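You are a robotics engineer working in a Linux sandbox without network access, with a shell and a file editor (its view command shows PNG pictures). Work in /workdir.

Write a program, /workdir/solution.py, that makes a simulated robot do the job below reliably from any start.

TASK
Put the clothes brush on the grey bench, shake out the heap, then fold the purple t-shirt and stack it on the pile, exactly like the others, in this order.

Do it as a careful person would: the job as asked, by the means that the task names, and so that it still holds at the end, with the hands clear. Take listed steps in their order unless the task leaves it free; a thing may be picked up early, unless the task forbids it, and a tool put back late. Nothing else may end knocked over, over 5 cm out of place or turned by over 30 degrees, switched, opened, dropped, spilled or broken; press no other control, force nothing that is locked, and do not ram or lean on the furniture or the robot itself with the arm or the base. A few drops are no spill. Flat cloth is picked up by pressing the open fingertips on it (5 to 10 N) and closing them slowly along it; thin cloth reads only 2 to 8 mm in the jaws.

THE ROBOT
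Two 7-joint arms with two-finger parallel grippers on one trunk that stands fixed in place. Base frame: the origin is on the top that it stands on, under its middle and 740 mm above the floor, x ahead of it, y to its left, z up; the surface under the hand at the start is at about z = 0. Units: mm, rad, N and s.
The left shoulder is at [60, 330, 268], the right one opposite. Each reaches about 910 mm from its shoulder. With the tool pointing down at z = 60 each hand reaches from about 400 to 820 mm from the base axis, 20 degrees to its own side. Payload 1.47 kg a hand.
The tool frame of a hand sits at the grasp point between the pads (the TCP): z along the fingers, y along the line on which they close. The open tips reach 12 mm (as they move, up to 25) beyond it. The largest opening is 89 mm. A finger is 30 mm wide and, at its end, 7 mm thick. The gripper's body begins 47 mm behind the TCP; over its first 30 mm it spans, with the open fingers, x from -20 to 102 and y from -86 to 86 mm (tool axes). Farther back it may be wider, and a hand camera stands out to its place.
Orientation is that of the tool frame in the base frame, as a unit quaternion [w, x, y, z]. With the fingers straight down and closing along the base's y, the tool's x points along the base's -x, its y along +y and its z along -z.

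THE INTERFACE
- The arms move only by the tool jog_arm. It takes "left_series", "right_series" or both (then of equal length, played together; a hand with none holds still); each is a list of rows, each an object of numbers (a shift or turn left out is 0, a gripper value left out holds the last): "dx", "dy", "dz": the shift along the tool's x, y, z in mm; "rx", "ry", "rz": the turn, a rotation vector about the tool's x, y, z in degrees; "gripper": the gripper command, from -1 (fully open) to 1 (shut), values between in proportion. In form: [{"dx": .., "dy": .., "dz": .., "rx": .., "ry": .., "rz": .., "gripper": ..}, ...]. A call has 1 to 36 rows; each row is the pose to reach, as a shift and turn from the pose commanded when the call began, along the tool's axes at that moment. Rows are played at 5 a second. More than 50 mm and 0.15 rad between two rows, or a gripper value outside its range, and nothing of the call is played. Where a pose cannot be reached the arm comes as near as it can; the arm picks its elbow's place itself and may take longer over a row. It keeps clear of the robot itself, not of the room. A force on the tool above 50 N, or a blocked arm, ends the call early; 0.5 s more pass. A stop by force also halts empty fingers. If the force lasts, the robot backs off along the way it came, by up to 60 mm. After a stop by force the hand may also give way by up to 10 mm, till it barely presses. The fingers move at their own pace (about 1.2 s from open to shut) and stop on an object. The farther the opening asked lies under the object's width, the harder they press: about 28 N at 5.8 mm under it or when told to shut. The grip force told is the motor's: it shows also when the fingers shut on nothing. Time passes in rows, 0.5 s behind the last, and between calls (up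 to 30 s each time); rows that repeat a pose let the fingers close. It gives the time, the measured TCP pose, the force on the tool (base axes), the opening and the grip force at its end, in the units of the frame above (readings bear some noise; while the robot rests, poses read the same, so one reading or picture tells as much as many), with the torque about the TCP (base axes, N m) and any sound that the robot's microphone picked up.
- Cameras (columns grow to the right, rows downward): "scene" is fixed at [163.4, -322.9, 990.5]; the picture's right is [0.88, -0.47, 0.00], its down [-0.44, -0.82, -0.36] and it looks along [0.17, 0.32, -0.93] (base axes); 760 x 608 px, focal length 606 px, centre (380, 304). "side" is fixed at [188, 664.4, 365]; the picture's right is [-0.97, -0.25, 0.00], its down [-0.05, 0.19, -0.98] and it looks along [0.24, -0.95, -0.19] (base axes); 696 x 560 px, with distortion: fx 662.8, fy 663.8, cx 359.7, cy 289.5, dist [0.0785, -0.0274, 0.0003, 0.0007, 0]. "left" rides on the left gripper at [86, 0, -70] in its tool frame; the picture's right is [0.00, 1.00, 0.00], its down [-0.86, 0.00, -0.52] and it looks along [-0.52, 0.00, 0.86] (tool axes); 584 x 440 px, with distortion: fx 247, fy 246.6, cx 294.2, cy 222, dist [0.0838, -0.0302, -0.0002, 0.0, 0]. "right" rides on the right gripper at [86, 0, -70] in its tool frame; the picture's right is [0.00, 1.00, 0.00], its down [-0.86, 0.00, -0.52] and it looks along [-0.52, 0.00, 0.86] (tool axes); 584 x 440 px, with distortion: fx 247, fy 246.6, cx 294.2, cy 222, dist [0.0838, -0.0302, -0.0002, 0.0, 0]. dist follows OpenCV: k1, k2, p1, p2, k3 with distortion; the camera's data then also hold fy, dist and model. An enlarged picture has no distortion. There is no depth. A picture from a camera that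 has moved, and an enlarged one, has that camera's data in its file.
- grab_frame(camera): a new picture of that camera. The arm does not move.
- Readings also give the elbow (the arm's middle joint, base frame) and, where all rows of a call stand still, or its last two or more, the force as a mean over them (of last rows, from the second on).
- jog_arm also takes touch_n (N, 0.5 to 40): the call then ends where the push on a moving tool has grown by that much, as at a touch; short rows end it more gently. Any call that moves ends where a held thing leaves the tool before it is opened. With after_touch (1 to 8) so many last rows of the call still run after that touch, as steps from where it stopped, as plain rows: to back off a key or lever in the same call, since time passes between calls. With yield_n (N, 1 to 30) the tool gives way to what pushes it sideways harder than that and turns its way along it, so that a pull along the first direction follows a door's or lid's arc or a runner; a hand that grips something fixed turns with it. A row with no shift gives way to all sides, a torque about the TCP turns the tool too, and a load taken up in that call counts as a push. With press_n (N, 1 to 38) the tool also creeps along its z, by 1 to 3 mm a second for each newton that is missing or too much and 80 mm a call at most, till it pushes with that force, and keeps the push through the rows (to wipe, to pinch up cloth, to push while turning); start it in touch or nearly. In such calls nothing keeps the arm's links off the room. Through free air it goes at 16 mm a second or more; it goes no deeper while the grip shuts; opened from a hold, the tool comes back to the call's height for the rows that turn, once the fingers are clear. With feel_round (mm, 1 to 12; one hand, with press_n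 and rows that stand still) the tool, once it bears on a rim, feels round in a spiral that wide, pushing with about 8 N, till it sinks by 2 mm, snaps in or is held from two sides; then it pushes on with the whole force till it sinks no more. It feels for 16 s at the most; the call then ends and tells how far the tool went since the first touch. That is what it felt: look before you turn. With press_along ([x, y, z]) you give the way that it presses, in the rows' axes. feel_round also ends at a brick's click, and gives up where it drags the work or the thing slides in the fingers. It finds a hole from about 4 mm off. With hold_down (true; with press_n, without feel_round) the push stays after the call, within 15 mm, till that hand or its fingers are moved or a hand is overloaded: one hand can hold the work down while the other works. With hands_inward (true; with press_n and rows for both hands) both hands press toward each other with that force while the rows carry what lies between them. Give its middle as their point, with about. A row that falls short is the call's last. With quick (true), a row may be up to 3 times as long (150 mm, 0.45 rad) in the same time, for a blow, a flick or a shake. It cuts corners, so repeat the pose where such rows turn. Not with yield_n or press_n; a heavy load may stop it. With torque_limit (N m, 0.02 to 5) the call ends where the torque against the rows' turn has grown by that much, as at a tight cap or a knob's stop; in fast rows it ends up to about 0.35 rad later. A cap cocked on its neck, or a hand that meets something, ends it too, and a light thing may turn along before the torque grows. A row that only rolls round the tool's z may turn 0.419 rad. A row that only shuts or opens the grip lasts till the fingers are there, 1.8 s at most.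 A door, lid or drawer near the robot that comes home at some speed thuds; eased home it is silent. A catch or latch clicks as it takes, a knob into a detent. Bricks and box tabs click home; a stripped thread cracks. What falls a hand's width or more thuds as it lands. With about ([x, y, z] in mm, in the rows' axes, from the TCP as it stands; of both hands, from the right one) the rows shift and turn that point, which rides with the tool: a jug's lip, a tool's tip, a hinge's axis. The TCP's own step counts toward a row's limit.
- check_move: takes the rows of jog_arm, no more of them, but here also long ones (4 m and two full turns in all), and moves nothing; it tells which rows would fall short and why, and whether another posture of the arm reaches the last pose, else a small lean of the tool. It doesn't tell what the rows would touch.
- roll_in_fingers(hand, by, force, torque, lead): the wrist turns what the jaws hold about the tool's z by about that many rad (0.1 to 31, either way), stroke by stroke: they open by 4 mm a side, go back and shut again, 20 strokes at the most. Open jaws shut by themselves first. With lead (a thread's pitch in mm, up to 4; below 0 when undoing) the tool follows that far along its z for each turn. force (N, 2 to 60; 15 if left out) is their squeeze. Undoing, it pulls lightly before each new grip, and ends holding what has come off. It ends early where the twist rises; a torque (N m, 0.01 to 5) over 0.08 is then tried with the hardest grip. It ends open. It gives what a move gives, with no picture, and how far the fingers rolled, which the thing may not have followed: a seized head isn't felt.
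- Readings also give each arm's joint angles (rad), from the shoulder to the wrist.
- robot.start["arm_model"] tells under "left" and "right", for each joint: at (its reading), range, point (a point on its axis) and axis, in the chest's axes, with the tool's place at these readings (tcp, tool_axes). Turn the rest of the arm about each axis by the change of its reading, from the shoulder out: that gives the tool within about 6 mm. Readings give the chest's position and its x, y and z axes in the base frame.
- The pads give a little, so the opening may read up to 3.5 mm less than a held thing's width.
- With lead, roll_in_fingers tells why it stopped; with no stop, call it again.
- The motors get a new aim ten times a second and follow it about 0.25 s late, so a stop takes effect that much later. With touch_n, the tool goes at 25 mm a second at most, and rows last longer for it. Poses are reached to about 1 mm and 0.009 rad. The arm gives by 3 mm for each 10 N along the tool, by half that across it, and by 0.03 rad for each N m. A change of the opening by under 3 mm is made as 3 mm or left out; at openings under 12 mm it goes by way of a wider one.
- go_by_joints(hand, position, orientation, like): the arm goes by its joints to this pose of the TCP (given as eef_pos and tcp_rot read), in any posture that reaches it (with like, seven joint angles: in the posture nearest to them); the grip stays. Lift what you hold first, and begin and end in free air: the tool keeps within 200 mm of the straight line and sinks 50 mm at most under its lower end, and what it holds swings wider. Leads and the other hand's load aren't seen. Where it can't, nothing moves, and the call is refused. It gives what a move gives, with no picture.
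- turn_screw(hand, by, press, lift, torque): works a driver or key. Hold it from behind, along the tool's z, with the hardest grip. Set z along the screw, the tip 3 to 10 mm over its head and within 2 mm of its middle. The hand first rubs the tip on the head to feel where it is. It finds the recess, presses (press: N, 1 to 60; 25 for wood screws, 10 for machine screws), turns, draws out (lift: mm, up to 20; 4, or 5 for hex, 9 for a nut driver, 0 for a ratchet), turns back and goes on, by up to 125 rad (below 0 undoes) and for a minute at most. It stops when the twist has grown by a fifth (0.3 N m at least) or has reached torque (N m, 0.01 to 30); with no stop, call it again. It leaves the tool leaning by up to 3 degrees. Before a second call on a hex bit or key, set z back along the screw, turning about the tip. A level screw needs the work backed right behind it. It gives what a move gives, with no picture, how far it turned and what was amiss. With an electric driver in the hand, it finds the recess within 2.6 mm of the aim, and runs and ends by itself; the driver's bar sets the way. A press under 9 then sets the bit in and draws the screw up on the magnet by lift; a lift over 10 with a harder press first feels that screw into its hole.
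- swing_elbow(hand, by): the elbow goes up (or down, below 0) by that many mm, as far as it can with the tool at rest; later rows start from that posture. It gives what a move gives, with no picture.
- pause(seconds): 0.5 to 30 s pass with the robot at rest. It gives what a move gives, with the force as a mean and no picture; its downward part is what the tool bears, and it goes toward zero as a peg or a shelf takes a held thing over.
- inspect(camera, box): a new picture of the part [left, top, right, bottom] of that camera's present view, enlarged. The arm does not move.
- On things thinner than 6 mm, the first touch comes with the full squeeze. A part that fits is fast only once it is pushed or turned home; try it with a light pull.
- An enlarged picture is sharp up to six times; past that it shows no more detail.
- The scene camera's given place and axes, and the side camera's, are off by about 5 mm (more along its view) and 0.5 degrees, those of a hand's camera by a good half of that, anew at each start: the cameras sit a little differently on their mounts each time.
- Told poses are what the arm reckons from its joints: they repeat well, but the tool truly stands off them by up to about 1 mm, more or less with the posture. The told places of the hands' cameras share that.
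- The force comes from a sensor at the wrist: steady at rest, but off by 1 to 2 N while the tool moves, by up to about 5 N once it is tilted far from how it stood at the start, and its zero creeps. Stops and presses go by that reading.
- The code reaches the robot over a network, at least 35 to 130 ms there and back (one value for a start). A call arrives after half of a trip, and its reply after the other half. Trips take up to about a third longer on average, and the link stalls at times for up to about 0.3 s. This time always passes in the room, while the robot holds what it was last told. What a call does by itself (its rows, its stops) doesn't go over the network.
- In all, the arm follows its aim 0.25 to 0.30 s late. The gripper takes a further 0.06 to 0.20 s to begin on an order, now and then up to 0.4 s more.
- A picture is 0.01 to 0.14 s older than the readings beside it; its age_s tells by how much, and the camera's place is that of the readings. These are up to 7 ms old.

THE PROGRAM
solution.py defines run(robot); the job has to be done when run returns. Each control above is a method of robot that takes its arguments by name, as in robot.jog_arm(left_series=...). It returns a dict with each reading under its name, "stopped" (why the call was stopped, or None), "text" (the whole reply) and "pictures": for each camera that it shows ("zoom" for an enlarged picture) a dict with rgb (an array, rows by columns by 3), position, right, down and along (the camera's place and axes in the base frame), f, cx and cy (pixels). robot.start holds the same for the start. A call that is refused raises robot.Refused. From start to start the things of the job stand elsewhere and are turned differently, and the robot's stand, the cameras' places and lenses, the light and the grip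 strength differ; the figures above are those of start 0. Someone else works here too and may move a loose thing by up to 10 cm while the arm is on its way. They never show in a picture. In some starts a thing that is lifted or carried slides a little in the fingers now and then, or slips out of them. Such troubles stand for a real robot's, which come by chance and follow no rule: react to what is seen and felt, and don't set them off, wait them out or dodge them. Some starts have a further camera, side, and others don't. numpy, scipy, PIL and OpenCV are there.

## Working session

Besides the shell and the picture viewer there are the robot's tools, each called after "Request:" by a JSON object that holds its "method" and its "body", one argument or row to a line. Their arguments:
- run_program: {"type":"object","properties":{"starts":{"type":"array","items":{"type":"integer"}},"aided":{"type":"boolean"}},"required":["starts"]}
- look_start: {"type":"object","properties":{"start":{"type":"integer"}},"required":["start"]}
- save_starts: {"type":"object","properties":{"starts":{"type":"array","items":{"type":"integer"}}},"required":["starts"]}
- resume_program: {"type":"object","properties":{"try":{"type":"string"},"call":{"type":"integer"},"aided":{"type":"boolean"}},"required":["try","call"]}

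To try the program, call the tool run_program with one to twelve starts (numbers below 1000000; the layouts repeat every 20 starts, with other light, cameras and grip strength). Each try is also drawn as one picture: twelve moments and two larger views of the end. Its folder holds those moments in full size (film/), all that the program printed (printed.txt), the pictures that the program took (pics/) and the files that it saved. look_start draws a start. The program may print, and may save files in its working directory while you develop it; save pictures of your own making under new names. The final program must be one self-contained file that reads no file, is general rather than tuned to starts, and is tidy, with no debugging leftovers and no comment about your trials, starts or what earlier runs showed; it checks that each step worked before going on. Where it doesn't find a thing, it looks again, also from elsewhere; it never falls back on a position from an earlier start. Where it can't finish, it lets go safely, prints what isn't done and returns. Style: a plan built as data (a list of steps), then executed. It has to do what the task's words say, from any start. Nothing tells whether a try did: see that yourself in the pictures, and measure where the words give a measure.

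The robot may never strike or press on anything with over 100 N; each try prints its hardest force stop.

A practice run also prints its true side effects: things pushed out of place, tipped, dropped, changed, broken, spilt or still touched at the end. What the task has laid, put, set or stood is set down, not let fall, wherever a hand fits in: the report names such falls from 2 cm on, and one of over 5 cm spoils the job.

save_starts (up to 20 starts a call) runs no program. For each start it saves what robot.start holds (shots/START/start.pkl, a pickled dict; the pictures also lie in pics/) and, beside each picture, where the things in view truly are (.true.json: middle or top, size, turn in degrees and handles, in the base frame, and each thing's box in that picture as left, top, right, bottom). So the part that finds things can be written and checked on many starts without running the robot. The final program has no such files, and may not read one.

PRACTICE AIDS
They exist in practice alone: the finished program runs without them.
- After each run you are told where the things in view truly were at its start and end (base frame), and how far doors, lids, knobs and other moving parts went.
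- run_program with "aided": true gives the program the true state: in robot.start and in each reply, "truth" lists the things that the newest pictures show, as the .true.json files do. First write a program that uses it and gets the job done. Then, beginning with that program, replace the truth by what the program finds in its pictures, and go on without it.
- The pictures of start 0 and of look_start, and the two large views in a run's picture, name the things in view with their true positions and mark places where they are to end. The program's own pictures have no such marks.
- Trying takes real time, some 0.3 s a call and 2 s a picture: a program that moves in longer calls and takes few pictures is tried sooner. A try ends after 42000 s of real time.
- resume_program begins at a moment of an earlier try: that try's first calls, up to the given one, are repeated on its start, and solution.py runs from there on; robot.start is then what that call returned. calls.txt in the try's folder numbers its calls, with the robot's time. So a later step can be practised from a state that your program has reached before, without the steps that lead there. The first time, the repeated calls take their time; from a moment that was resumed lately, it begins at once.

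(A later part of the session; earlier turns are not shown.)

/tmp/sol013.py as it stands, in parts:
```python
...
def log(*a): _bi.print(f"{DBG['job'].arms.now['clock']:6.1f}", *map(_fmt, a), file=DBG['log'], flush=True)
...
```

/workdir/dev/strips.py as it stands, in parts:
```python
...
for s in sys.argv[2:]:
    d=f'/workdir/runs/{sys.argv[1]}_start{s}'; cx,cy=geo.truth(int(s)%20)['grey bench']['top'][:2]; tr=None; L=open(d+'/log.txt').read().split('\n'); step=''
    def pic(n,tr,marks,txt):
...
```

View /tmp/m.png

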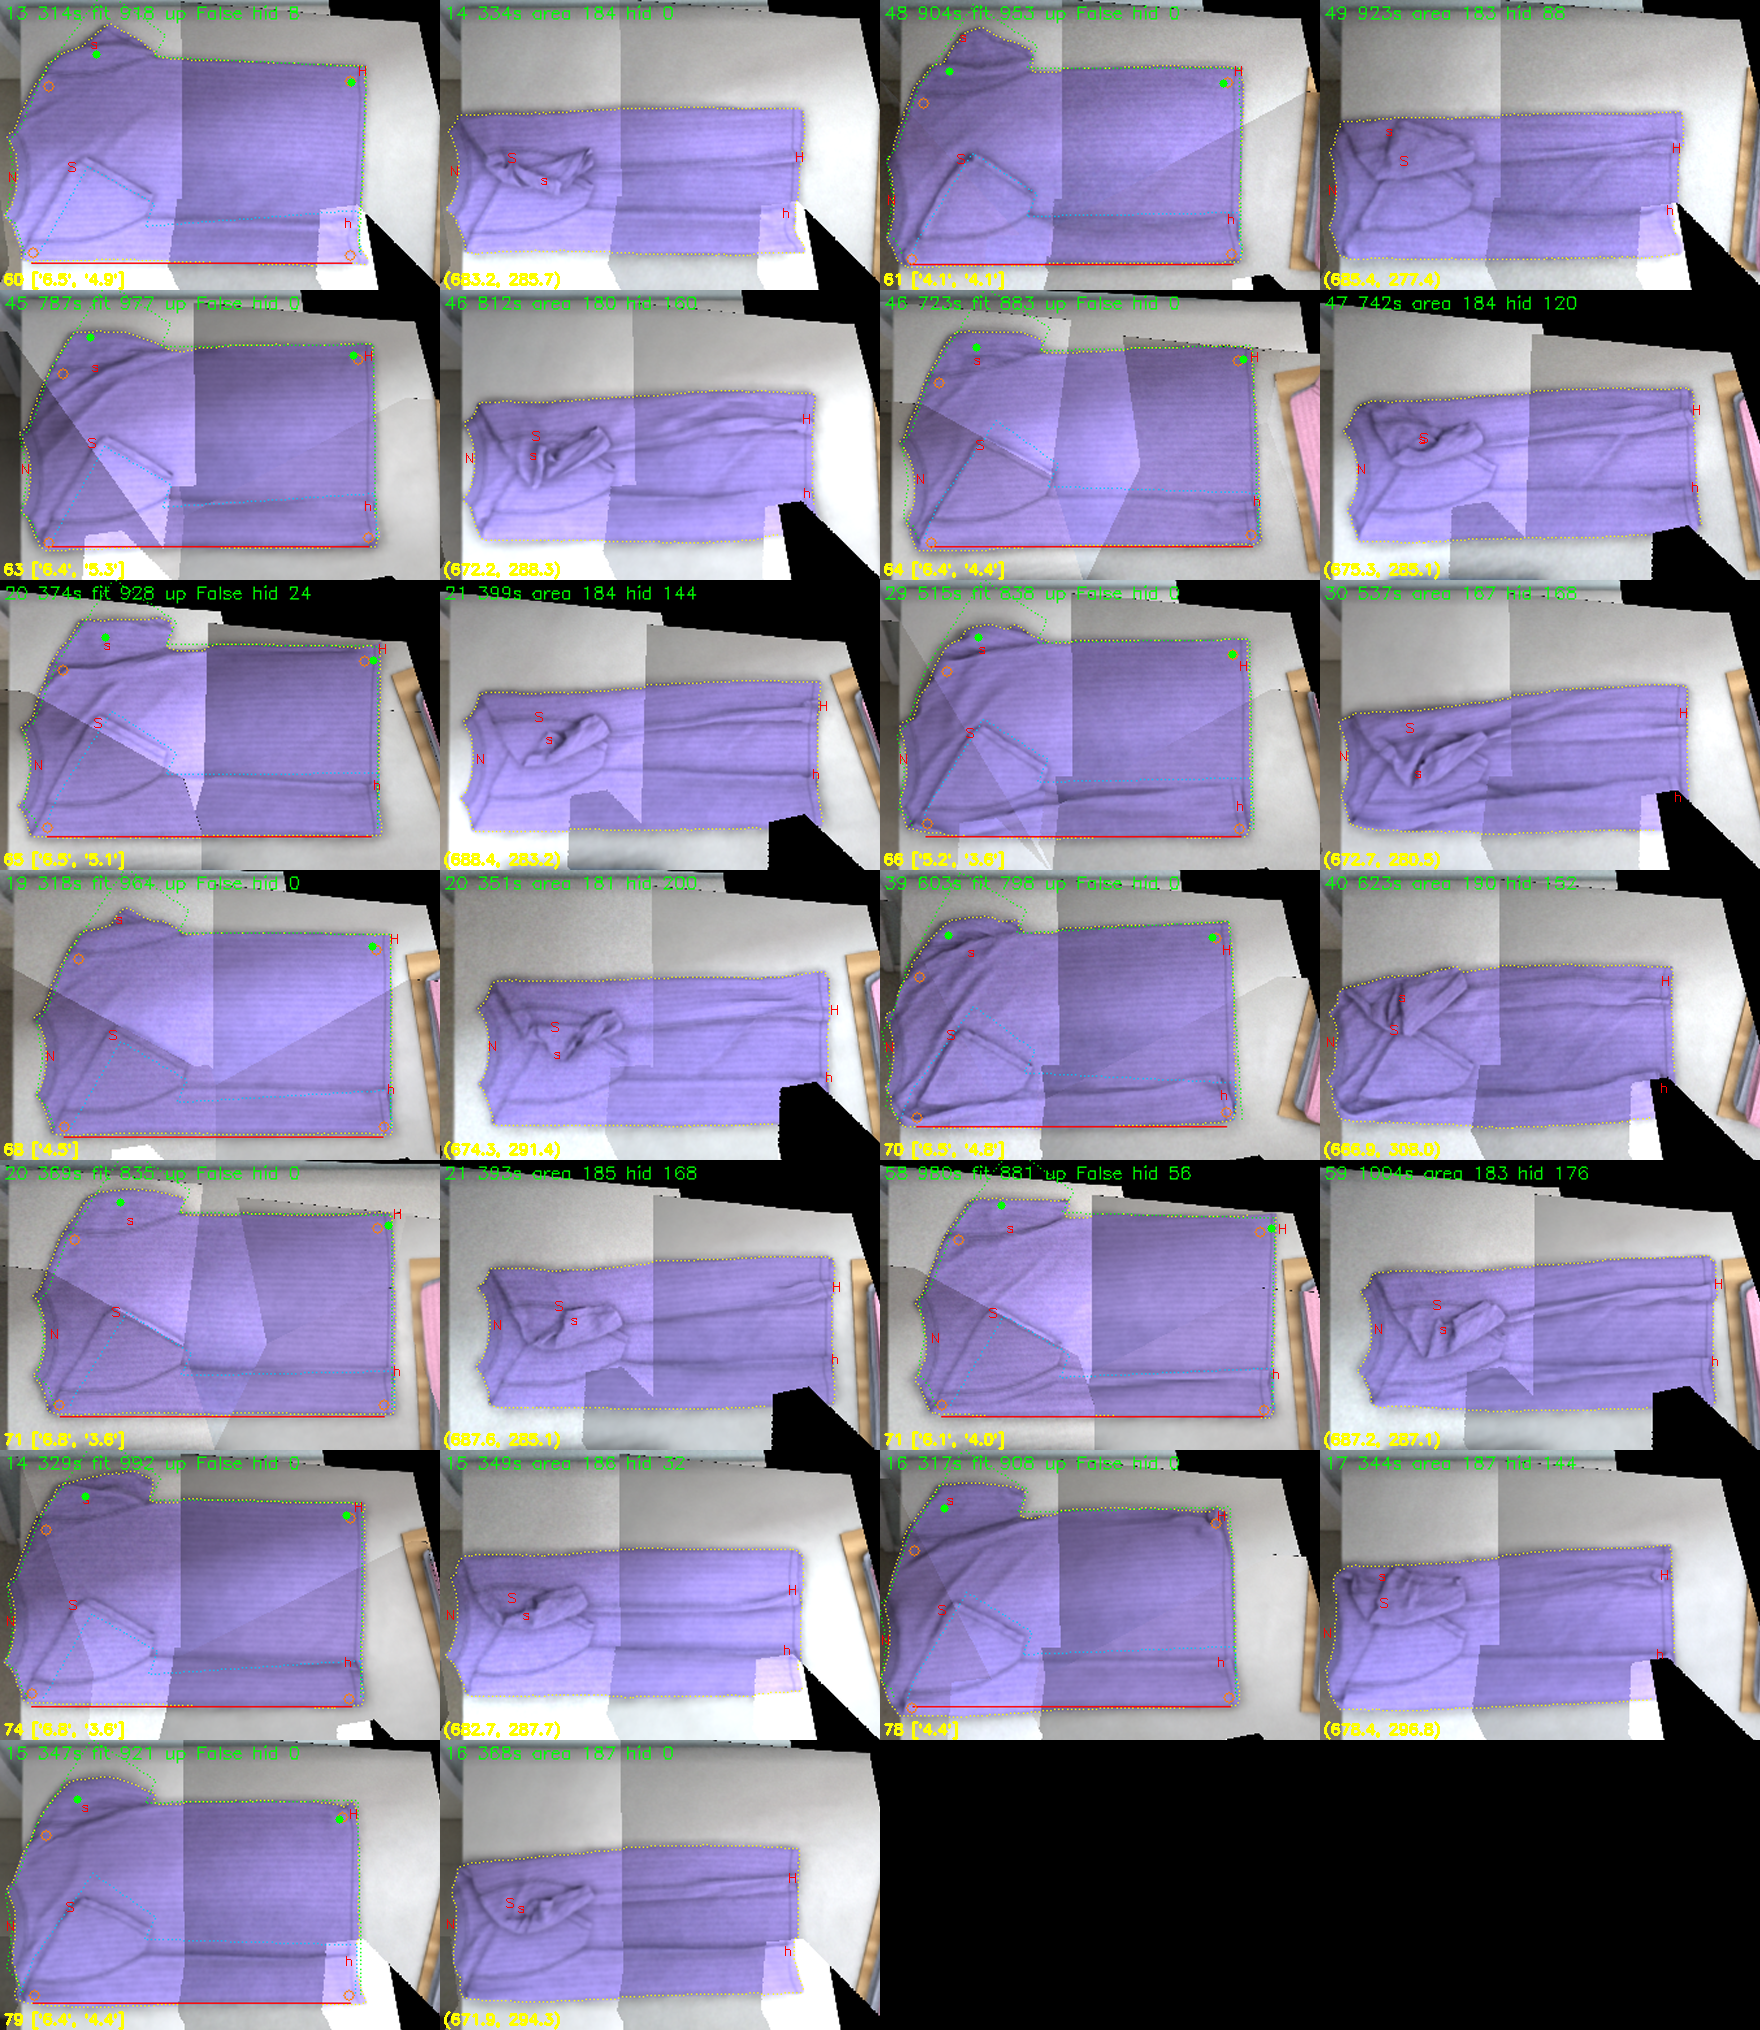

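```bash
cd /workdir && python3 - <<'E'
import cv2,numpy as np,re
ims=[]
for s in (60,61,63,64,65,66,68,70,71,74,78,79):
    d=f'runs/017_start{s}'; step='';k=0
    for l in open(d+'/log.txt'):
        if '=====' in l: step=l
        if 'SHOT' in l and 'stretch' in l and 'first' in step:
            im=cv2.imread(f'{d}/s{int(l.split()[2]):02d}.jpg')
            if im.shape[1]>700 and k<(3 if s in (66,70) else 1): k+=1; im=cv2.resize(np.clip(im[:,700:]*1.5,0,255).astype('u1'),(440,352)); cv2.putText(im,f'{s} {l.split()[0]}',(3,20),0,.7,(0,255,255),2); ims.append(im)
ims+=[0*ims[0]]*(-len(ims)%4); cv2.imwrite('/tmp/m.png',np.vstack([np.hstack(ims[i:i+4]) for i in range(0,len(ims),4)]))
E
awk '$1>=325 && $1<=356' runs/017_start70/log.txt | grep -v TRUE | cut -c1-250
```

```text
 331.7   jog 7 {press_n: 6}  | l [511, 475, 5, 91, 0] gap 4.0 g24.8 F[-1.7, -1.1, 8.0] e[200, 391, 524] q[-0.5, 0.4, 0.2, -0.1, 1.4] | r [525, -112, 5, 91, 0] gap 4.4 g7.8 F[0.6, -0.2, 5.9] e[212, -241, 508] q[0.6, 0.5, -0.1, 0.1, -1.2]
 331.7 > stretch (577.2) {shakes: 0}
 335.3   jog 11 {quick: True}  | l [274, 457, 576, 90, 0] gap 4.0 g24.6 F[0.2, -0.9, -0.8] e[29, 311, 564] q[-0.6, -0.3, 0.0, 0.0, 1.0] | r [278, -120, 576, 90, -1] gap 4.0 g8.6 F[-0.2, 0.2, -0.8] e[72, -316, 565] q[0.7, -0.1, 0.1, 0.0, -0.8]
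 335.3    TEXT ([-0.9, 1.5, -4.1], [3.1, 1.0, -4.0]) {stopped: None, clock: 335.3, left joints allow a turn about the tool's z of: (5.1, -2.3), right joints allow a turn about the tool's z of: (3.8, -2.3)} clock: 335.3 / left_eef_pos: [274.1, 457.6, 
 337.1   jog 25 {touch_n: 3} stopped in row 6 (right hand): the force on the tool changed by as much as was asked; the commanded pose now lies on the row's line, as far along as the tool got | l [274, 478, 576, 90, 0] gap 4.0 g24.8 F[0.1, -3.2, -0.5]
 338.2   jog 2 {quick: True}  | l [274, 475, 577, 90, 0] gap 4.0 g25.2 F[0.4, -2.0, -0.5] e[35, 316, 564] q[-0.6, -0.3, -0.0, -0.0, 1.0] | r [278, -137, 577, 90, 0] gap 4.0 g7.8 F[-0.1, 1.8, -0.4] e[62, -326, 566] q[0.7, -0.2, 0.0, 0.0, -0.9]
 338.2 SHOT 11 stretch
 338.2 > lay_toward () 
 342.3   jog 17 {}  | l [639, 474, 514, 90, 68] gap 3.6 g25.0 F[0.0, -2.5, -0.7] e[33, 308, 564] q[-0.4, -0.3, 0.2, 0.2, 1.1] | r [642, -138, 514, 90, 68] gap 4.0 g7.5 F[-0.5, 2.1, -0.3] e[50, -349, 565] q[0.5, -0.2, -0.2, -0.2, -1.1]
 342.3 > lay ([612.5, 167.5], [232.5, 167.5], 370.0, 14) 
 349.4   jog 29 {}  | l [232, 472, 103, 90, -2] gap 35.9 g0.0 F[-0.1, 0.0, -0.3] e[-67, 220, 514] q[-0.7, -0.8, 0.0, 0.0, 0.9] | r [234, -139, 104, 90, 0] gap 35.1 g0.0 F[-0.5, -0.2, 0.7] e[-28, -424, 536] q[0.8, -0.6, 0.0, 0.0, -0.7]
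 349.4 > note_hold ([212.5, 167.5], 611.8, 1) 
 351.6   jog 7 {quick: True}  | l [418, 377, 341, 0, 22] gap 88.7 g0.1 F[-0.1, -0.2, 0.1] e[-99, 315, 519] q[-0.1, -0.7, -0.0, -0.0, -0.1] | r [409, 17, 340, 0, 22] gap 88.7 g0.0 F[-0.3, 0.1, 0.3] e[20, -331, 563] q[0.4, -0.3, 0.3, 0.1, 0.7]
 353.3   jog 4 {quick: True}  | l [353, 501, 339, 0, 22] gap 88.7 g0.1 F[0.0, -0.3, 0.1] e[-121, 300, 503] q[-0.2, -0.8, -0.2, -0.2, -0.3] | r [274, -52, 338, 0, 22] gap 88.7 g0.1 F[-0.3, 0.2, -0.5] e[-97, -412, 507] q[0.6, -0.8, 0.2, 0.3, 0.7]
 354.4 UNWIND left (-0.5, -0.8, 0.0, 2.5, 0.0, 1.1, -0.5)
 355.6 UNWIND right (0.9, -0.8, 0.0, 2.4, 0.0, 1.1, 0.9)
 355.6 SHOT 12 see_shirt
 355.6 FIT 18 870.4 held [[30.3, -141.3], [641.9, -155.6]] up False ends [[511.2, 461.0], [515.1, -131.3]] ((hem, 1), (hem, -1), (shoulder, 1), (shoulder, -1))
 355.6 > second_fold () 
 355.6 > pinch ({left: ([511.2, 461.0], 90.4), right: ([515.1, -131.3], 90.4)}) 
```

View /tmp/m.png

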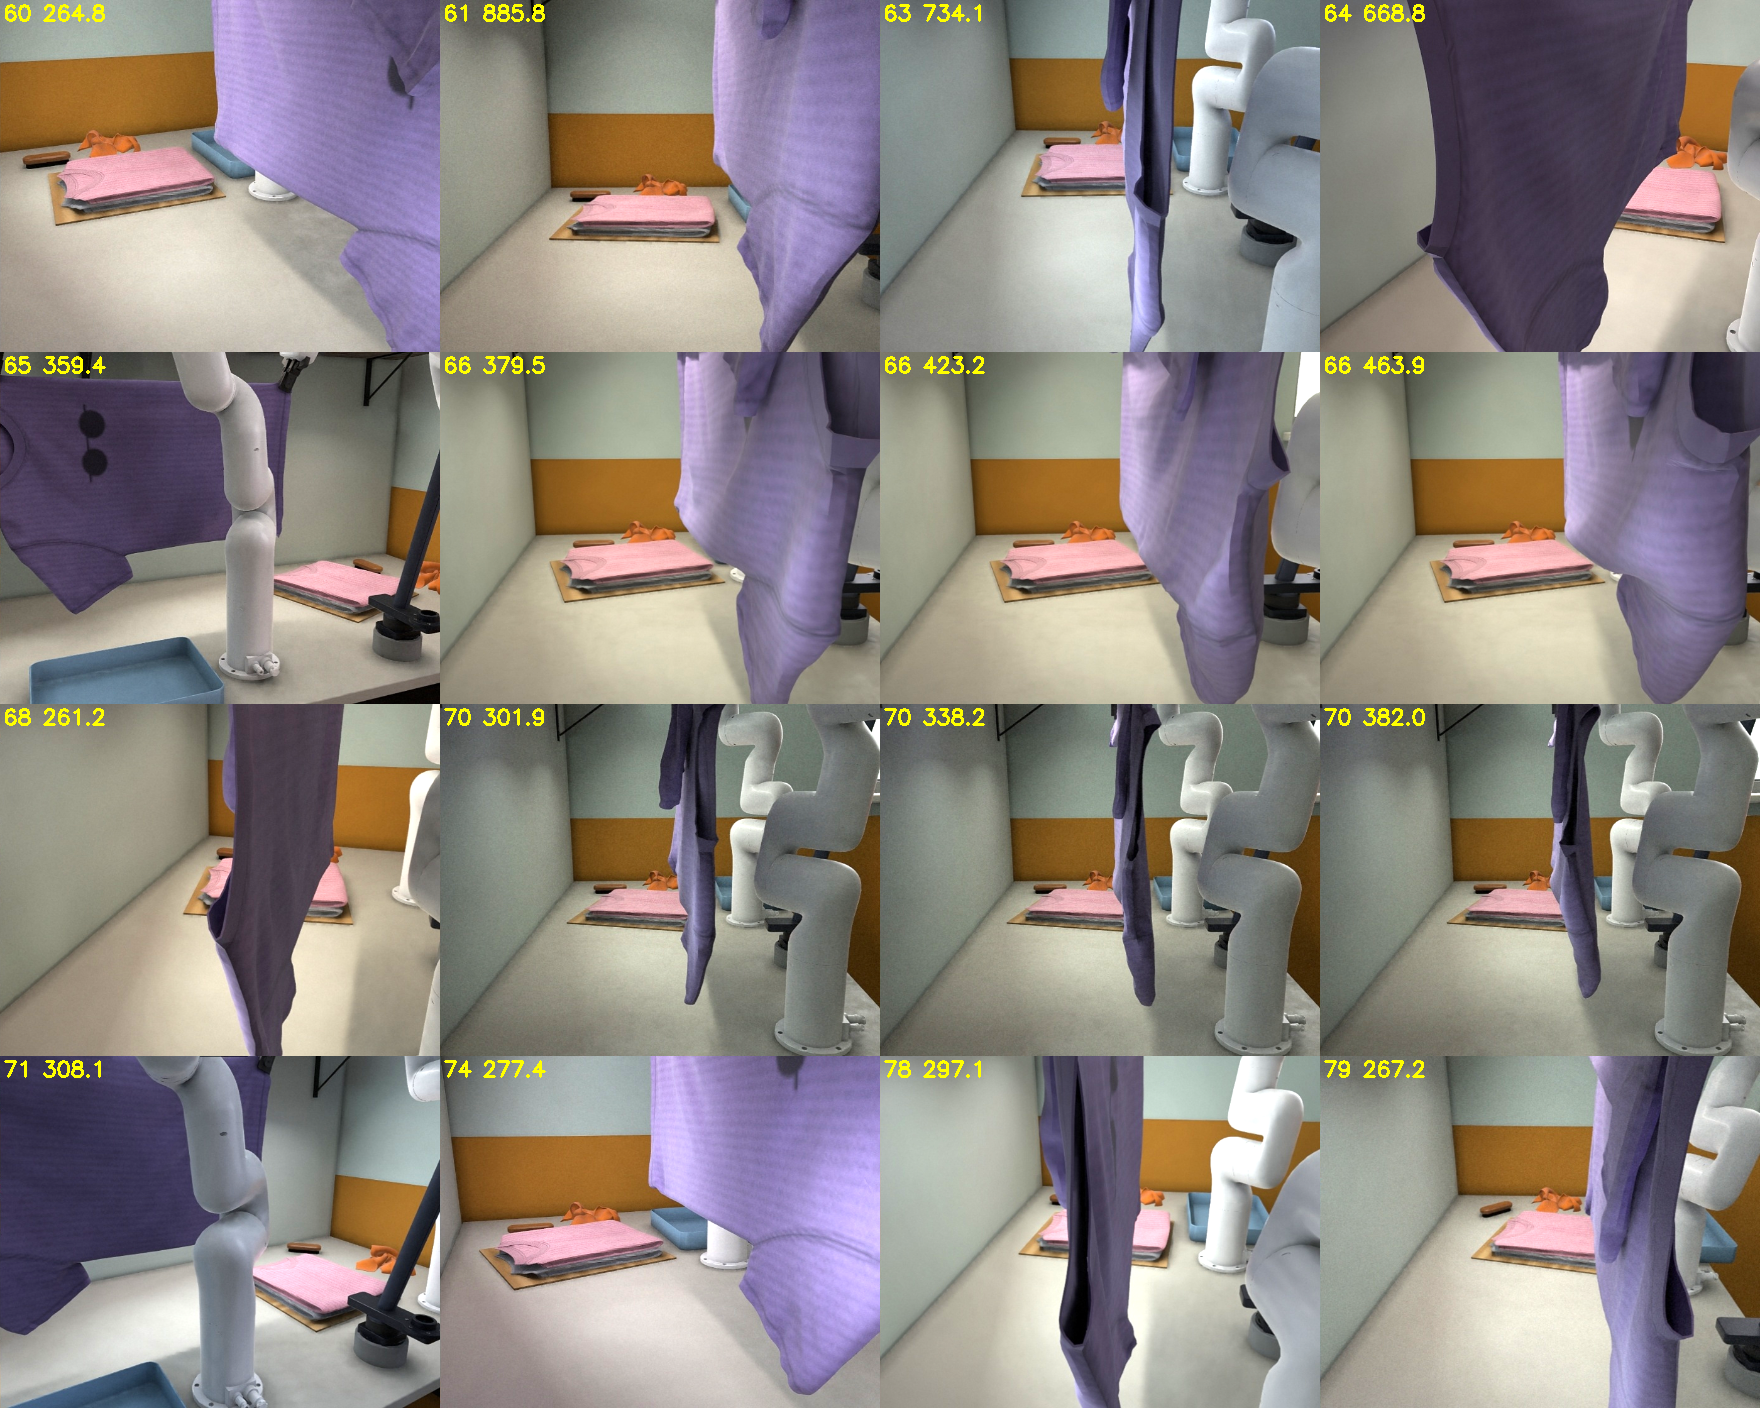

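```bash
cd /workdir && wc -l dev/p1.py dev/p2.py dev/p3.py dev/p4.py dev/dbg.py && cat dev/p1.py
```

```text
  407 dev/p1.py
  183 dev/p2.py
  247 dev/p3.py
  727 dev/p4.py
  126 dev/dbg.py
 1690 total
"""Put the clothes brush on the bench, shake out the purple t-shirt, fold it and stack it on the pile.

All lengths are mm and all angles degrees, in the robot's base frame.
"""
import contextlib
import itertools
import math
import re
from dataclasses import dataclass

import cv2
import numpy as np
from scipy.spatial import cKDTree
from scipy.spatial.transform import Rotation, Slerp


class Trouble(Exception):
    """A step did not work."""


# ---------------------------------------------------------------- plane geometry

def direction(angle):
    return np.stack([np.cos(np.radians(angle)), np.sin(np.radians(angle))], axis=-1)


def bearing(vector):
    vector = np.asarray(vector)
    return np.degrees(np.arctan2(vector[..., 1], vector[..., 0]))


def length(vector):
    return np.linalg.norm(vector, axis=-1)


def wrap(angle, about=0.0, period=360.0):
    return about + (angle - about + period / 2) % period - period / 2


def turned(points, angle):
    c, s = direction(angle)
    return np.asarray(points) @ np.array([[c, s], [-s, c]])


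@dataclass
class Box:
    """A rectangle seen from above; size[0] is measured along its angle."""
    middle: np.ndarray
    size: tuple
    angle: float

    def at(self, along, across=0.0):
        return self.middle + turned([along, across], self.angle)

    def local(self, points):
        return turned(np.asarray(points) - self.middle, -self.angle)

    def corners(self):
        return np.array([self.at(a * self.size[0] / 2, b * self.size[1] / 2)
                         for a, b in ((1, 1), (1, -1), (-1, -1), (-1, 1))])

    def distance(self, points):
        """How far points lie outside the rectangle; below zero inside it."""
        beyond = np.abs(self.local(points)) - np.array(self.size) / 2
        return length(np.maximum(beyond, 0)) + np.minimum(beyond.max(axis=-1), 0)


# ---------------------------------------------------------------- the arms and the room
# A pose is [x, y, z, heading, lean, tilt, slant, opening] of the point between the fingertips. The
# heading is the side on which the hand camera stands, so the jaws close across it. The lean tips the
# fingers away from the shoulder, which lengthens the reach and draws the camera back from the wall.
# The tilt tips them toward the heading. The slant tips them to its left, and so lowers the right one.

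HANDS = ("left", "right")
SIDE = {"left": 1, "right": -1}
SHOULDER = {hand: np.array([60.0, 330.0 * SIDE[hand], 268.0]) for hand in HANDS}
FOOT_RADIUS, FOOT_HEIGHT = 72.0, 330.0
TIP = 22.0                      # fingertips beyond the TCP
FINGER = 7.0                    # thick, at its end
FINGER_REACH = ([15, 30, 45, 60, 75, 89], [24.7, 24.6, 23.1, 20.6, 16.9, 12.0])     # opening, tips beyond the TCP
WIDE_OPEN = 89.0
UPRIGHT = {"tilt": 0, "slant": 0}
WRIST_BACK, WRIST_IN, WRIST_REACH = 269.0, 76.0, (185.0, 632.0)
UPPER_ARM, FOREARM, ELBOW_ROOM = 298.0, 351.0, 140.0
ROLL_RANGE = 150.0              # heading to either side of the arm's own direction
HULL = np.array([               # balls around the hand: tool x, y, z from the fingertips, and radius
    [0, 0, -20, 18], [0, 58, -85, 30], [0, -58, -85, 30], [92, 0, -95, 36], [0, 0, -160, 52], [0, 0, -285, 62]])
FINGERS_DOWN = Rotation.from_euler("x", 180, degrees=True)
BENCH_SIZE = (780.0, 1380.0)
SHELF_DEPTH, SHELF_HEIGHT = 315.0, 690.0
FAST, STEADY, SLOW, GENTLE = 110.0, 48.0, 25.0, 11.0    # mm a row
JAW_STEP = 11.0                 # mm of opening a row


def outward(hand, position):
    return bearing(np.asarray(position)[..., :2] - SHOULDER[hand][:2])


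def orientation(hand, poses):
    out = outward(hand, poses)
    angles = np.stack([out, -poses[..., 4], poses[..., 3] - out], axis=-1)
    return Rotation.from_euler("ZYZ", angles, degrees=True) * FINGERS_DOWN * tipped(poses[..., 5:7])


def tipped(tilt_and_slant):
    return Rotation.from_euler("XY", np.asarray(tilt_and_slant)[..., ::-1], degrees=True)


def heading_along(hand, position, axis):
    """Of the two headings along an axis, the one that rolls the wrist less."""
    return float(wrap(axis, outward(hand, position) + 10, 180))


@dataclass
class Room:
    """The edges of the bench. Walls stand behind it and to its right, and a shelf hangs over it."""
    near: float
    back: float
    right: float
    left: float

    def beyond(self, places):
        """How far places lie off the bench."""
        x, y = places[..., 0], places[..., 1]
        return np.maximum.reduce([self.near - x, x - self.back, self.right - y, y - self.left])

    def leeway(self, hand):
        """How far an elbow may stray to the side."""
        return min(150, SHOULDER[hand][1] - self.right - 135)

    def margins(self, hand, poses):
        """What is left of the arm's reach and of its distance from the room: as it folds up, and as it stretches out."""
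        turns = orientation(hand, poses)
        flange = poses[:, :3] - SHOULDER[hand] - turns.apply([0, 0, WRIST_BACK])
        fingers, out = turns.apply([0, 0, 1]), flange[:, :2] / length(flange[:, :2])[:, None]
        ahead = length(flange[:, :2]) + WRIST_IN * fingers[:, 2]
        up = flange[:, 2] - WRIST_IN * (fingers[:, :2] * out).sum(axis=1)
        stretch = np.hypot(ahead, up)
        bend = np.arccos(np.clip((stretch ** 2 + UPPER_ARM ** 2 - FOREARM ** 2) / (2 * stretch * UPPER_ARM), -1, 1))
        elbow_y = SHOULDER[hand][1] + UPPER_ARM * np.cos(np.arctan2(up, ahead) + bend) * out[:, 1]
        x, y, z = (poses[:, :3, None] + turns.as_matrix() @ HULL[:, :3].T).transpose(1, 0, 2)
        shelf = np.maximum(self.back - SHELF_DEPTH - x, SHELF_HEIGHT - z)
        other_foot = np.sqrt((x - SHOULDER[hand][0]) ** 2 + (y + SHOULDER[hand][1]) ** 2 + np.maximum(z - FOOT_HEIGHT, 0) ** 2)
        clear = np.minimum.reduce([self.back - 8 - x, y - self.right - 8, shelf, other_foot - FOOT_RADIUS]) - HULL[:, 3]
        return (np.minimum(stretch - WRIST_REACH[0], elbow_y - self.right - ELBOW_ROOM),
                np.minimum(WRIST_REACH[1] - stretch, clear.min(axis=1)))

    def lean(self, hand, poses):
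        """For each pose the lean nearest to its own that fits, and the margin there."""
        poses = np.atleast_2d(np.asarray(poses, float))
        changes = np.array(sorted(range(-30, 91, 2), key=abs), float)
        trial = np.repeat(poses, len(changes), axis=0)
        trial[:, 4] = np.clip(trial[:, 4] + np.tile(changes, len(poses)), -20, 90)
        folding, stretching = (margin.reshape(len(poses), -1) for margin in self.margins(hand, trial))
        margin = np.minimum(folding, stretching)
        margin[np.outer(np.where(folding[:, 0] < 0, 1, -1), changes) > 0] = -math.inf
        best = np.arange(len(poses)), np.argmax(np.minimum(margin, 0), axis=1)
        return trial[:, 4].reshape(margin.shape)[best], margin[best]

    def strain(self, hand, place, heading, z=5.0):
        """How awkward it is to set both fingertips down at a place; infinite where they can't be."""
        lean, margin = (value[0] for value in self.lean(hand, [*place, z, heading, 0, 0, 0]))
        roll = wrap(heading - outward(hand, place))
        slant = abs(lean * math.sin(math.radians(roll)))
        crowded = length(place) < 130 or min(length(place - SHOULDER[other][:2]) for other in HANDS) < 160
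        if margin < 0 or crowded or lean > 44 or slant > 9 or abs(roll) > ROLL_RANGE:
            return math.inf
        return abs(lean) + 2 * slant


def round_the_shoulder(hand, poses):
    """A straight run of poses, bent outward where it cuts close to the arm's own shoulder."""
    offsets = poses[:, :2] - SHOULDER[hand][:2]
    radii = length(offsets)
    least = np.minimum(np.linspace(radii[0], radii[-1], len(poses)), 330)
    poses[:, :2] += offsets * np.maximum(least / radii - 1, 0)[:, None]
    return poses


def changed(values, names, change):
    """A copy of a vector with the named entries of a waypoint put in."""
    values = values.copy()
    for name, index in names.items():
        if name in change:
            values[index] = change[name]
    return values


class Linkage:
    """An arm's joints. The robot follows the tool with the least change of them, so the elbow creeps sideways."""

    def __init__(self, hand, start):
        model = start["arm_model"][hand]
        self.hand, self.zero, self.axes = hand, np.array(model["at"]), np.array(model["axis"])
        self.points = np.array([*model["point"], model["tcp"]]) + [0, 0, SHOULDER[hand][2]]
        self.tool = Rotation.from_matrix(np.transpose(model["tool_axes"])).as_matrix()

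    def forward(self, angles):
        """A point of each joint and the TCP, the joints' axes, and the tool's axes."""
        turns = list(itertools.accumulate(Rotation.from_rotvec(self.axes * (angles - self.zero)[:, None]).as_matrix(), np.matmul))
        links = np.einsum("nij,nj->ni", turns, np.diff(self.points, axis=0))
        return np.cumsum([self.points[0], *links], axis=0), np.einsum("nij,nj->ni", turns, self.axes), turns[-1] @ self.tool

    def follow(self, angles, position, turn, steps=4, free=True):
        for _ in range(steps):
            points, axes, tool = self.forward(angles)
            error = [*(position - points[-1]) / 300, *Rotation.from_matrix(turn.as_matrix() @ tool.T).as_rotvec()]
            rates = np.vstack([np.cross(axes, points[-1] - points[:-1]).T / 300, axes.T]) * free
            step = rates.T @ np.linalg.solve(rates @ rates.T + 1e-3 * np.eye(6), error)
            angles = angles + step / max(1, np.abs(step).max() / 0.2)
        return angles

    def upright(self, position, turn):
        """The posture for a pose of the TCP with the elbow up and the wrist in the middle of its range."""
        out, side = outward(self.hand, position - turn.apply([0, 0, 247])), SIDE[self.hand]
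        roll = wrap(bearing(turn.apply([0, 1, 0])) + 90 - out)
        guess = np.array([-side * math.radians(out), -0.2, 0, 1.9, 0, 1.4, side * math.radians(roll)])
        return self.follow(guess, position, turn, steps=30, free=np.arange(7) != 2)

    def drift(self, angles):
        """How far the elbow stands aside of the arm's direction, and how far the shoulder is turned off it."""
        points, _, tool = self.forward(np.asarray(angles))
        out = outward(self.hand, points[-1] - 247 * tool[:, 2])
        return (abs((points[3] - SHOULDER[self.hand])[:2] @ direction(out + 90)),
                abs(math.degrees(angles[0]) + SIDE[self.hand] * out))


class Arms:
    """Moves the hands through waypoints. A waypoint is a dict of the values that change."""
    POSE = {"place": slice(0, 2), "z": 2, "heading": 3, "lean": 4, "tilt": 5, "slant": 6, "opening": 7}
    BAR = {"place": slice(0, 2), "z": slice(2, 4), "angle": 4, "width": 5, "slant": 6, "opening": 7}

    def __init__(self, robot):
        self.robot = robot
        self.now = robot.start
        self.linkages = {hand: Linkage(hand, robot.start) for hand in HANDS}
        self.room = None
        self.opening = dict.fromkeys(HANDS, WIDE_OPEN)
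        self.tilt_and_slant = dict.fromkeys(HANDS, (0.0, 0.0))
        self.holding = set()

    def tcp(self, hand):
        w, x, y, z = self.now[hand + "_tcp_rot"]
        return np.array(self.now[hand + "_eef_pos"], float), Rotation.from_quat([x, y, z, w])

    def gap(self, hand):
        return self.now[hand + "_finger_gap"]

    def pose(self, hand):
        position, turn = self.tcp(hand)
        tip = position + turn.apply([0, 0, TIP])
        turn = turn * tipped(self.tilt_and_slant[hand]).inv()
        fingers, out = turn.apply([0, 0, 1]), outward(hand, tip)
        lean = math.degrees(math.atan2(fingers[:2] @ direction(out), -fingers[2]))
        upright = Rotation.from_euler("YZ", [lean, -out], degrees=True) * turn
        heading = out + bearing(upright.apply([1, 0, 0]))
        return np.array([*tip, heading, lean, *self.tilt_and_slant[hand], self.opening[hand]])

    def bar(self):
        """Both hands as the ends of a bar: middle, both heights, angle from right to left, width, slant, opening."""
        left, right = self.pose("left"), self.pose("right")
        span = left[:3] - right[:3]
        return np.array([*(left[:2] + right[:2]) / 2, left[2], right[2], wrap(bearing(span), 90), length(span), *left[6:]])

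    def unwind(self, hand, position, turn):
        self.now = self.robot.go_by_joints(hand=hand, position=position.tolist(), orientation=np.roll(turn.as_quat(), 1).tolist(),
                                           like=self.linkages[hand].upright(position, turn).tolist())

    def wound(self, hand, angles, position, turn):
        """Above 1 where the elbow has crept too far, and the hand is in free air to set that right."""
        aside, off = self.linkages[hand].drift(angles)
        return max(aside / self.room.leeway(hand) / 0.5, off / 55) * (position[2] > 120 and turn.apply([0, 0, 1])[2] < -0.72)

    def keep_elbow_up(self, hand):
        """Else the elbow would meet the wall or the other arm in the end."""
        position, turn = self.tcp(hand)
        with contextlib.suppress(self.robot.Refused):
            if self.linkages[hand].drift(self.now[hand + "_joint angles"])[0] > 85 and hand in self.holding:
                self.now = self.robot.swing_elbow(hand=hand, by=200)
            if self.wound(hand, self.now[hand + "_joint angles"], position, turn) > (1.3 if hand == "left" and len(self.holding) == 2 else 0.85):
                self.unwind(hand, position, turn)

    def move(self, paths, speed=FAST, **options):
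        """Play a list of waypoints for each hand named in paths."""
        here = {hand: self.pose(hand) for hand in paths}
        legs = []
        for step in itertools.zip_longest(*paths.values(), fillvalue={}):
            goal = {hand: changed(here[hand], self.POSE, {"lean": 0, **change}) for hand, change in zip(paths, step)}
            for hand, pose in goal.items():
                pose[3] = wrap(pose[3], outward(hand, pose))
            legs.append(({hand: round_the_shoulder(hand, np.linspace(here[hand], goal[hand], 24)) for hand in paths},
                         min(change.get("speed", speed) for change in step)))
            here = goal
        return self.play(legs, **options)

    def carry(self, path, speed=STEADY, **options):
        """Play waypoints of the bar between the hands; the hands turn with it."""
        first = here = self.bar()
        start = {hand: self.pose(hand) for hand in HANDS}
        legs = []
        for change in path:
            goal = changed(here, self.BAR, change)
            bars = np.linspace(here, goal, 24)
            level = np.sqrt(np.maximum(bars[:, 5] ** 2 - (bars[:, 2] - bars[:, 3]) ** 2, 1))
            half = direction(bars[:, 4]) * level[:, None] / 2
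            leg = {}
            for index, hand in enumerate(HANDS):
                place = bars[:, :2] + SIDE[hand] * half
                heading = start[hand][3] + bars[:, 4] - first[4]
                out = outward(hand, place - WRIST_BACK * np.sin(np.radians(bars[:, 6:7])) * direction(heading + 90))
                lean_and_tilt = np.linspace([0, 0] if legs else start[hand][4:6], 0, len(bars))
                leg[hand] = np.column_stack([place, bars[:, 2 + index], np.clip(heading, out - ROLL_RANGE, out + ROLL_RANGE),
                                             lean_and_tilt, bars[:, 6:]])
            legs.append((leg, change.get("speed", speed)))
            here = goal
        return self.play(legs, **options)

    def rows(self, legs):
        """Cut legs, each a dense run of poses with a speed, into rows of TCP position, turn and opening."""
        last = {hand: (*self.tcp(hand), self.opening[hand]) for hand in legs[0][0]}
        rows = []
        for leg, speed in legs:
            tracks, cost = {}, 1e-4
            for hand, poses in leg.items():
                poses = poses.copy()
                poses[:, 4] = self.room.lean(hand, poses)[0]
                turns = Rotation.concatenate([last[hand][1], orientation(hand, poses[1:])])
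                positions = np.vstack([last[hand][0], poses[1:, :3] - turns[1:].apply([0, 0, TIP])])
                swing = (turns[:-1].inv() * turns[1:]).magnitude() / (0.3 if speed > STEADY else 0.135)
                cost = np.maximum(cost, np.maximum(length(np.diff(positions, axis=0)) / speed, swing))
                tracks[hand] = positions, turns, last[hand][2], poses[-1, 7]
            spent = np.concatenate([[0], np.cumsum(cost)])
            count = math.ceil(max(spent[-1], *(abs(goal - start) / JAW_STEP - 0.5 for *_, start, goal in tracks.values())))
            for number, mark in enumerate(np.linspace(0, spent[-1], count + 1)[1:], 1):
                for hand, (positions, turns, start, goal) in tracks.items():
                    done = JAW_STEP * (number + 0.5) >= abs(goal - start)
                    last[hand] = (np.array([np.interp(mark, spent, axis) for axis in positions.T]), Slerp(spent, turns)(mark),
                                  goal if done else start + math.copysign(JAW_STEP * (number + 0.2), goal - start))
                rows.append(dict(last))
        return rows

    def send(self, rows, options):
        series = {}
        for hand in rows[0]:
            origin, turn = self.tcp(hand)
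            series[hand + "_series"] = [
                dict(zip(("dx", "dy", "dz", "rx", "ry", "rz", "gripper"),
                         map(float, [*turn.inv().apply(position - origin), *(turn.inv() * goal).as_rotvec(degrees=True),
                                     1 - 2 * opening / WIDE_OPEN])))
                for position, goal, opening in (row[hand] for row in rows)]
        self.now = self.robot.jog_arm(**series, **options)

    def play(self, legs, **options):
        """Run the legs and check the outcome. Returns whether a wanted touch ended them early."""
        rows = self.rows(legs)
        if max(speed for _, speed in legs) > STEADY:
            options["quick"] = True
        for hand, (_, _, opening) in rows[-1].items():
            self.opening[hand], self.tilt_and_slant[hand] = opening, legs[-1][0][hand][-1, 5:7]
            if opening > 0:
                self.holding.discard(hand)
        stalls = 0
        while stalls < 6:
            count, before = self.one_call(rows), len(rows)
            self.send(rows[:count], options)
            why = self.now["stopped"]
            if any(self.gap(hand) < 0.8 for hand in self.holding):
                raise Trouble("what was held slipped out of the fingers")
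            if why and "left the tool" not in why:
                if "touch_n" in options:
                    return True
                raise Trouble(f"the arm was stopped: {why}")
            if "press_n" in options:
                return False
            rows = self.left_over(rows, count, bool(why))
            stalls += len(rows) == before
            for hand in legs[0][0]:
                self.keep_elbow_up(hand)
            if not rows:
                return False
        raise Trouble("a hand does not get to its place")

    def one_call(self, rows):
        """How many rows can be played before an elbow has to be seen to."""
        angles = {hand: np.array(self.now[hand + "_joint angles"]) for hand in rows[0]}
        limits = {hand: max(1, self.wound(hand, angles[hand], *self.tcp(hand)) + 0.5) for hand in rows[0]}
        for count, row in enumerate(rows[:36], 1):
            for hand, (position, turn, _) in row.items():
                angles[hand] = self.linkages[hand].follow(angles[hand], position, turn)
                if count > 1 and self.wound(hand, angles[hand], position, turn) > limits[hand]:
                    return count
        return count

    def left_over(self, rows, count, stopped):
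        """The rows still to be played after a call. If one fell short, those after it are shifted by as much."""
        offsets = np.array([[self.tcp(hand)[0] - row[hand][0] for hand in row] for row in rows[:count]])
        away = length(offsets).max(axis=1)
        short = [int(re.findall(r"\d+", note)[0]) for name, note in self.now.items() if "out of reach" in name]
        if stopped:
            return rows[int(np.argmin(away)):]
        if not short:
            return rows[count - 1:] if len(rows) > count else []
        index = min(short) - 1
        if away[index] > 40:
            raise Trouble("a hand does not get to its place")
        return [{hand: (position + offset, turn, opening) for (hand, (position, turn, opening)), offset in zip(row.items(), offsets[index])}
                for row in rows[index + 1:]]
```

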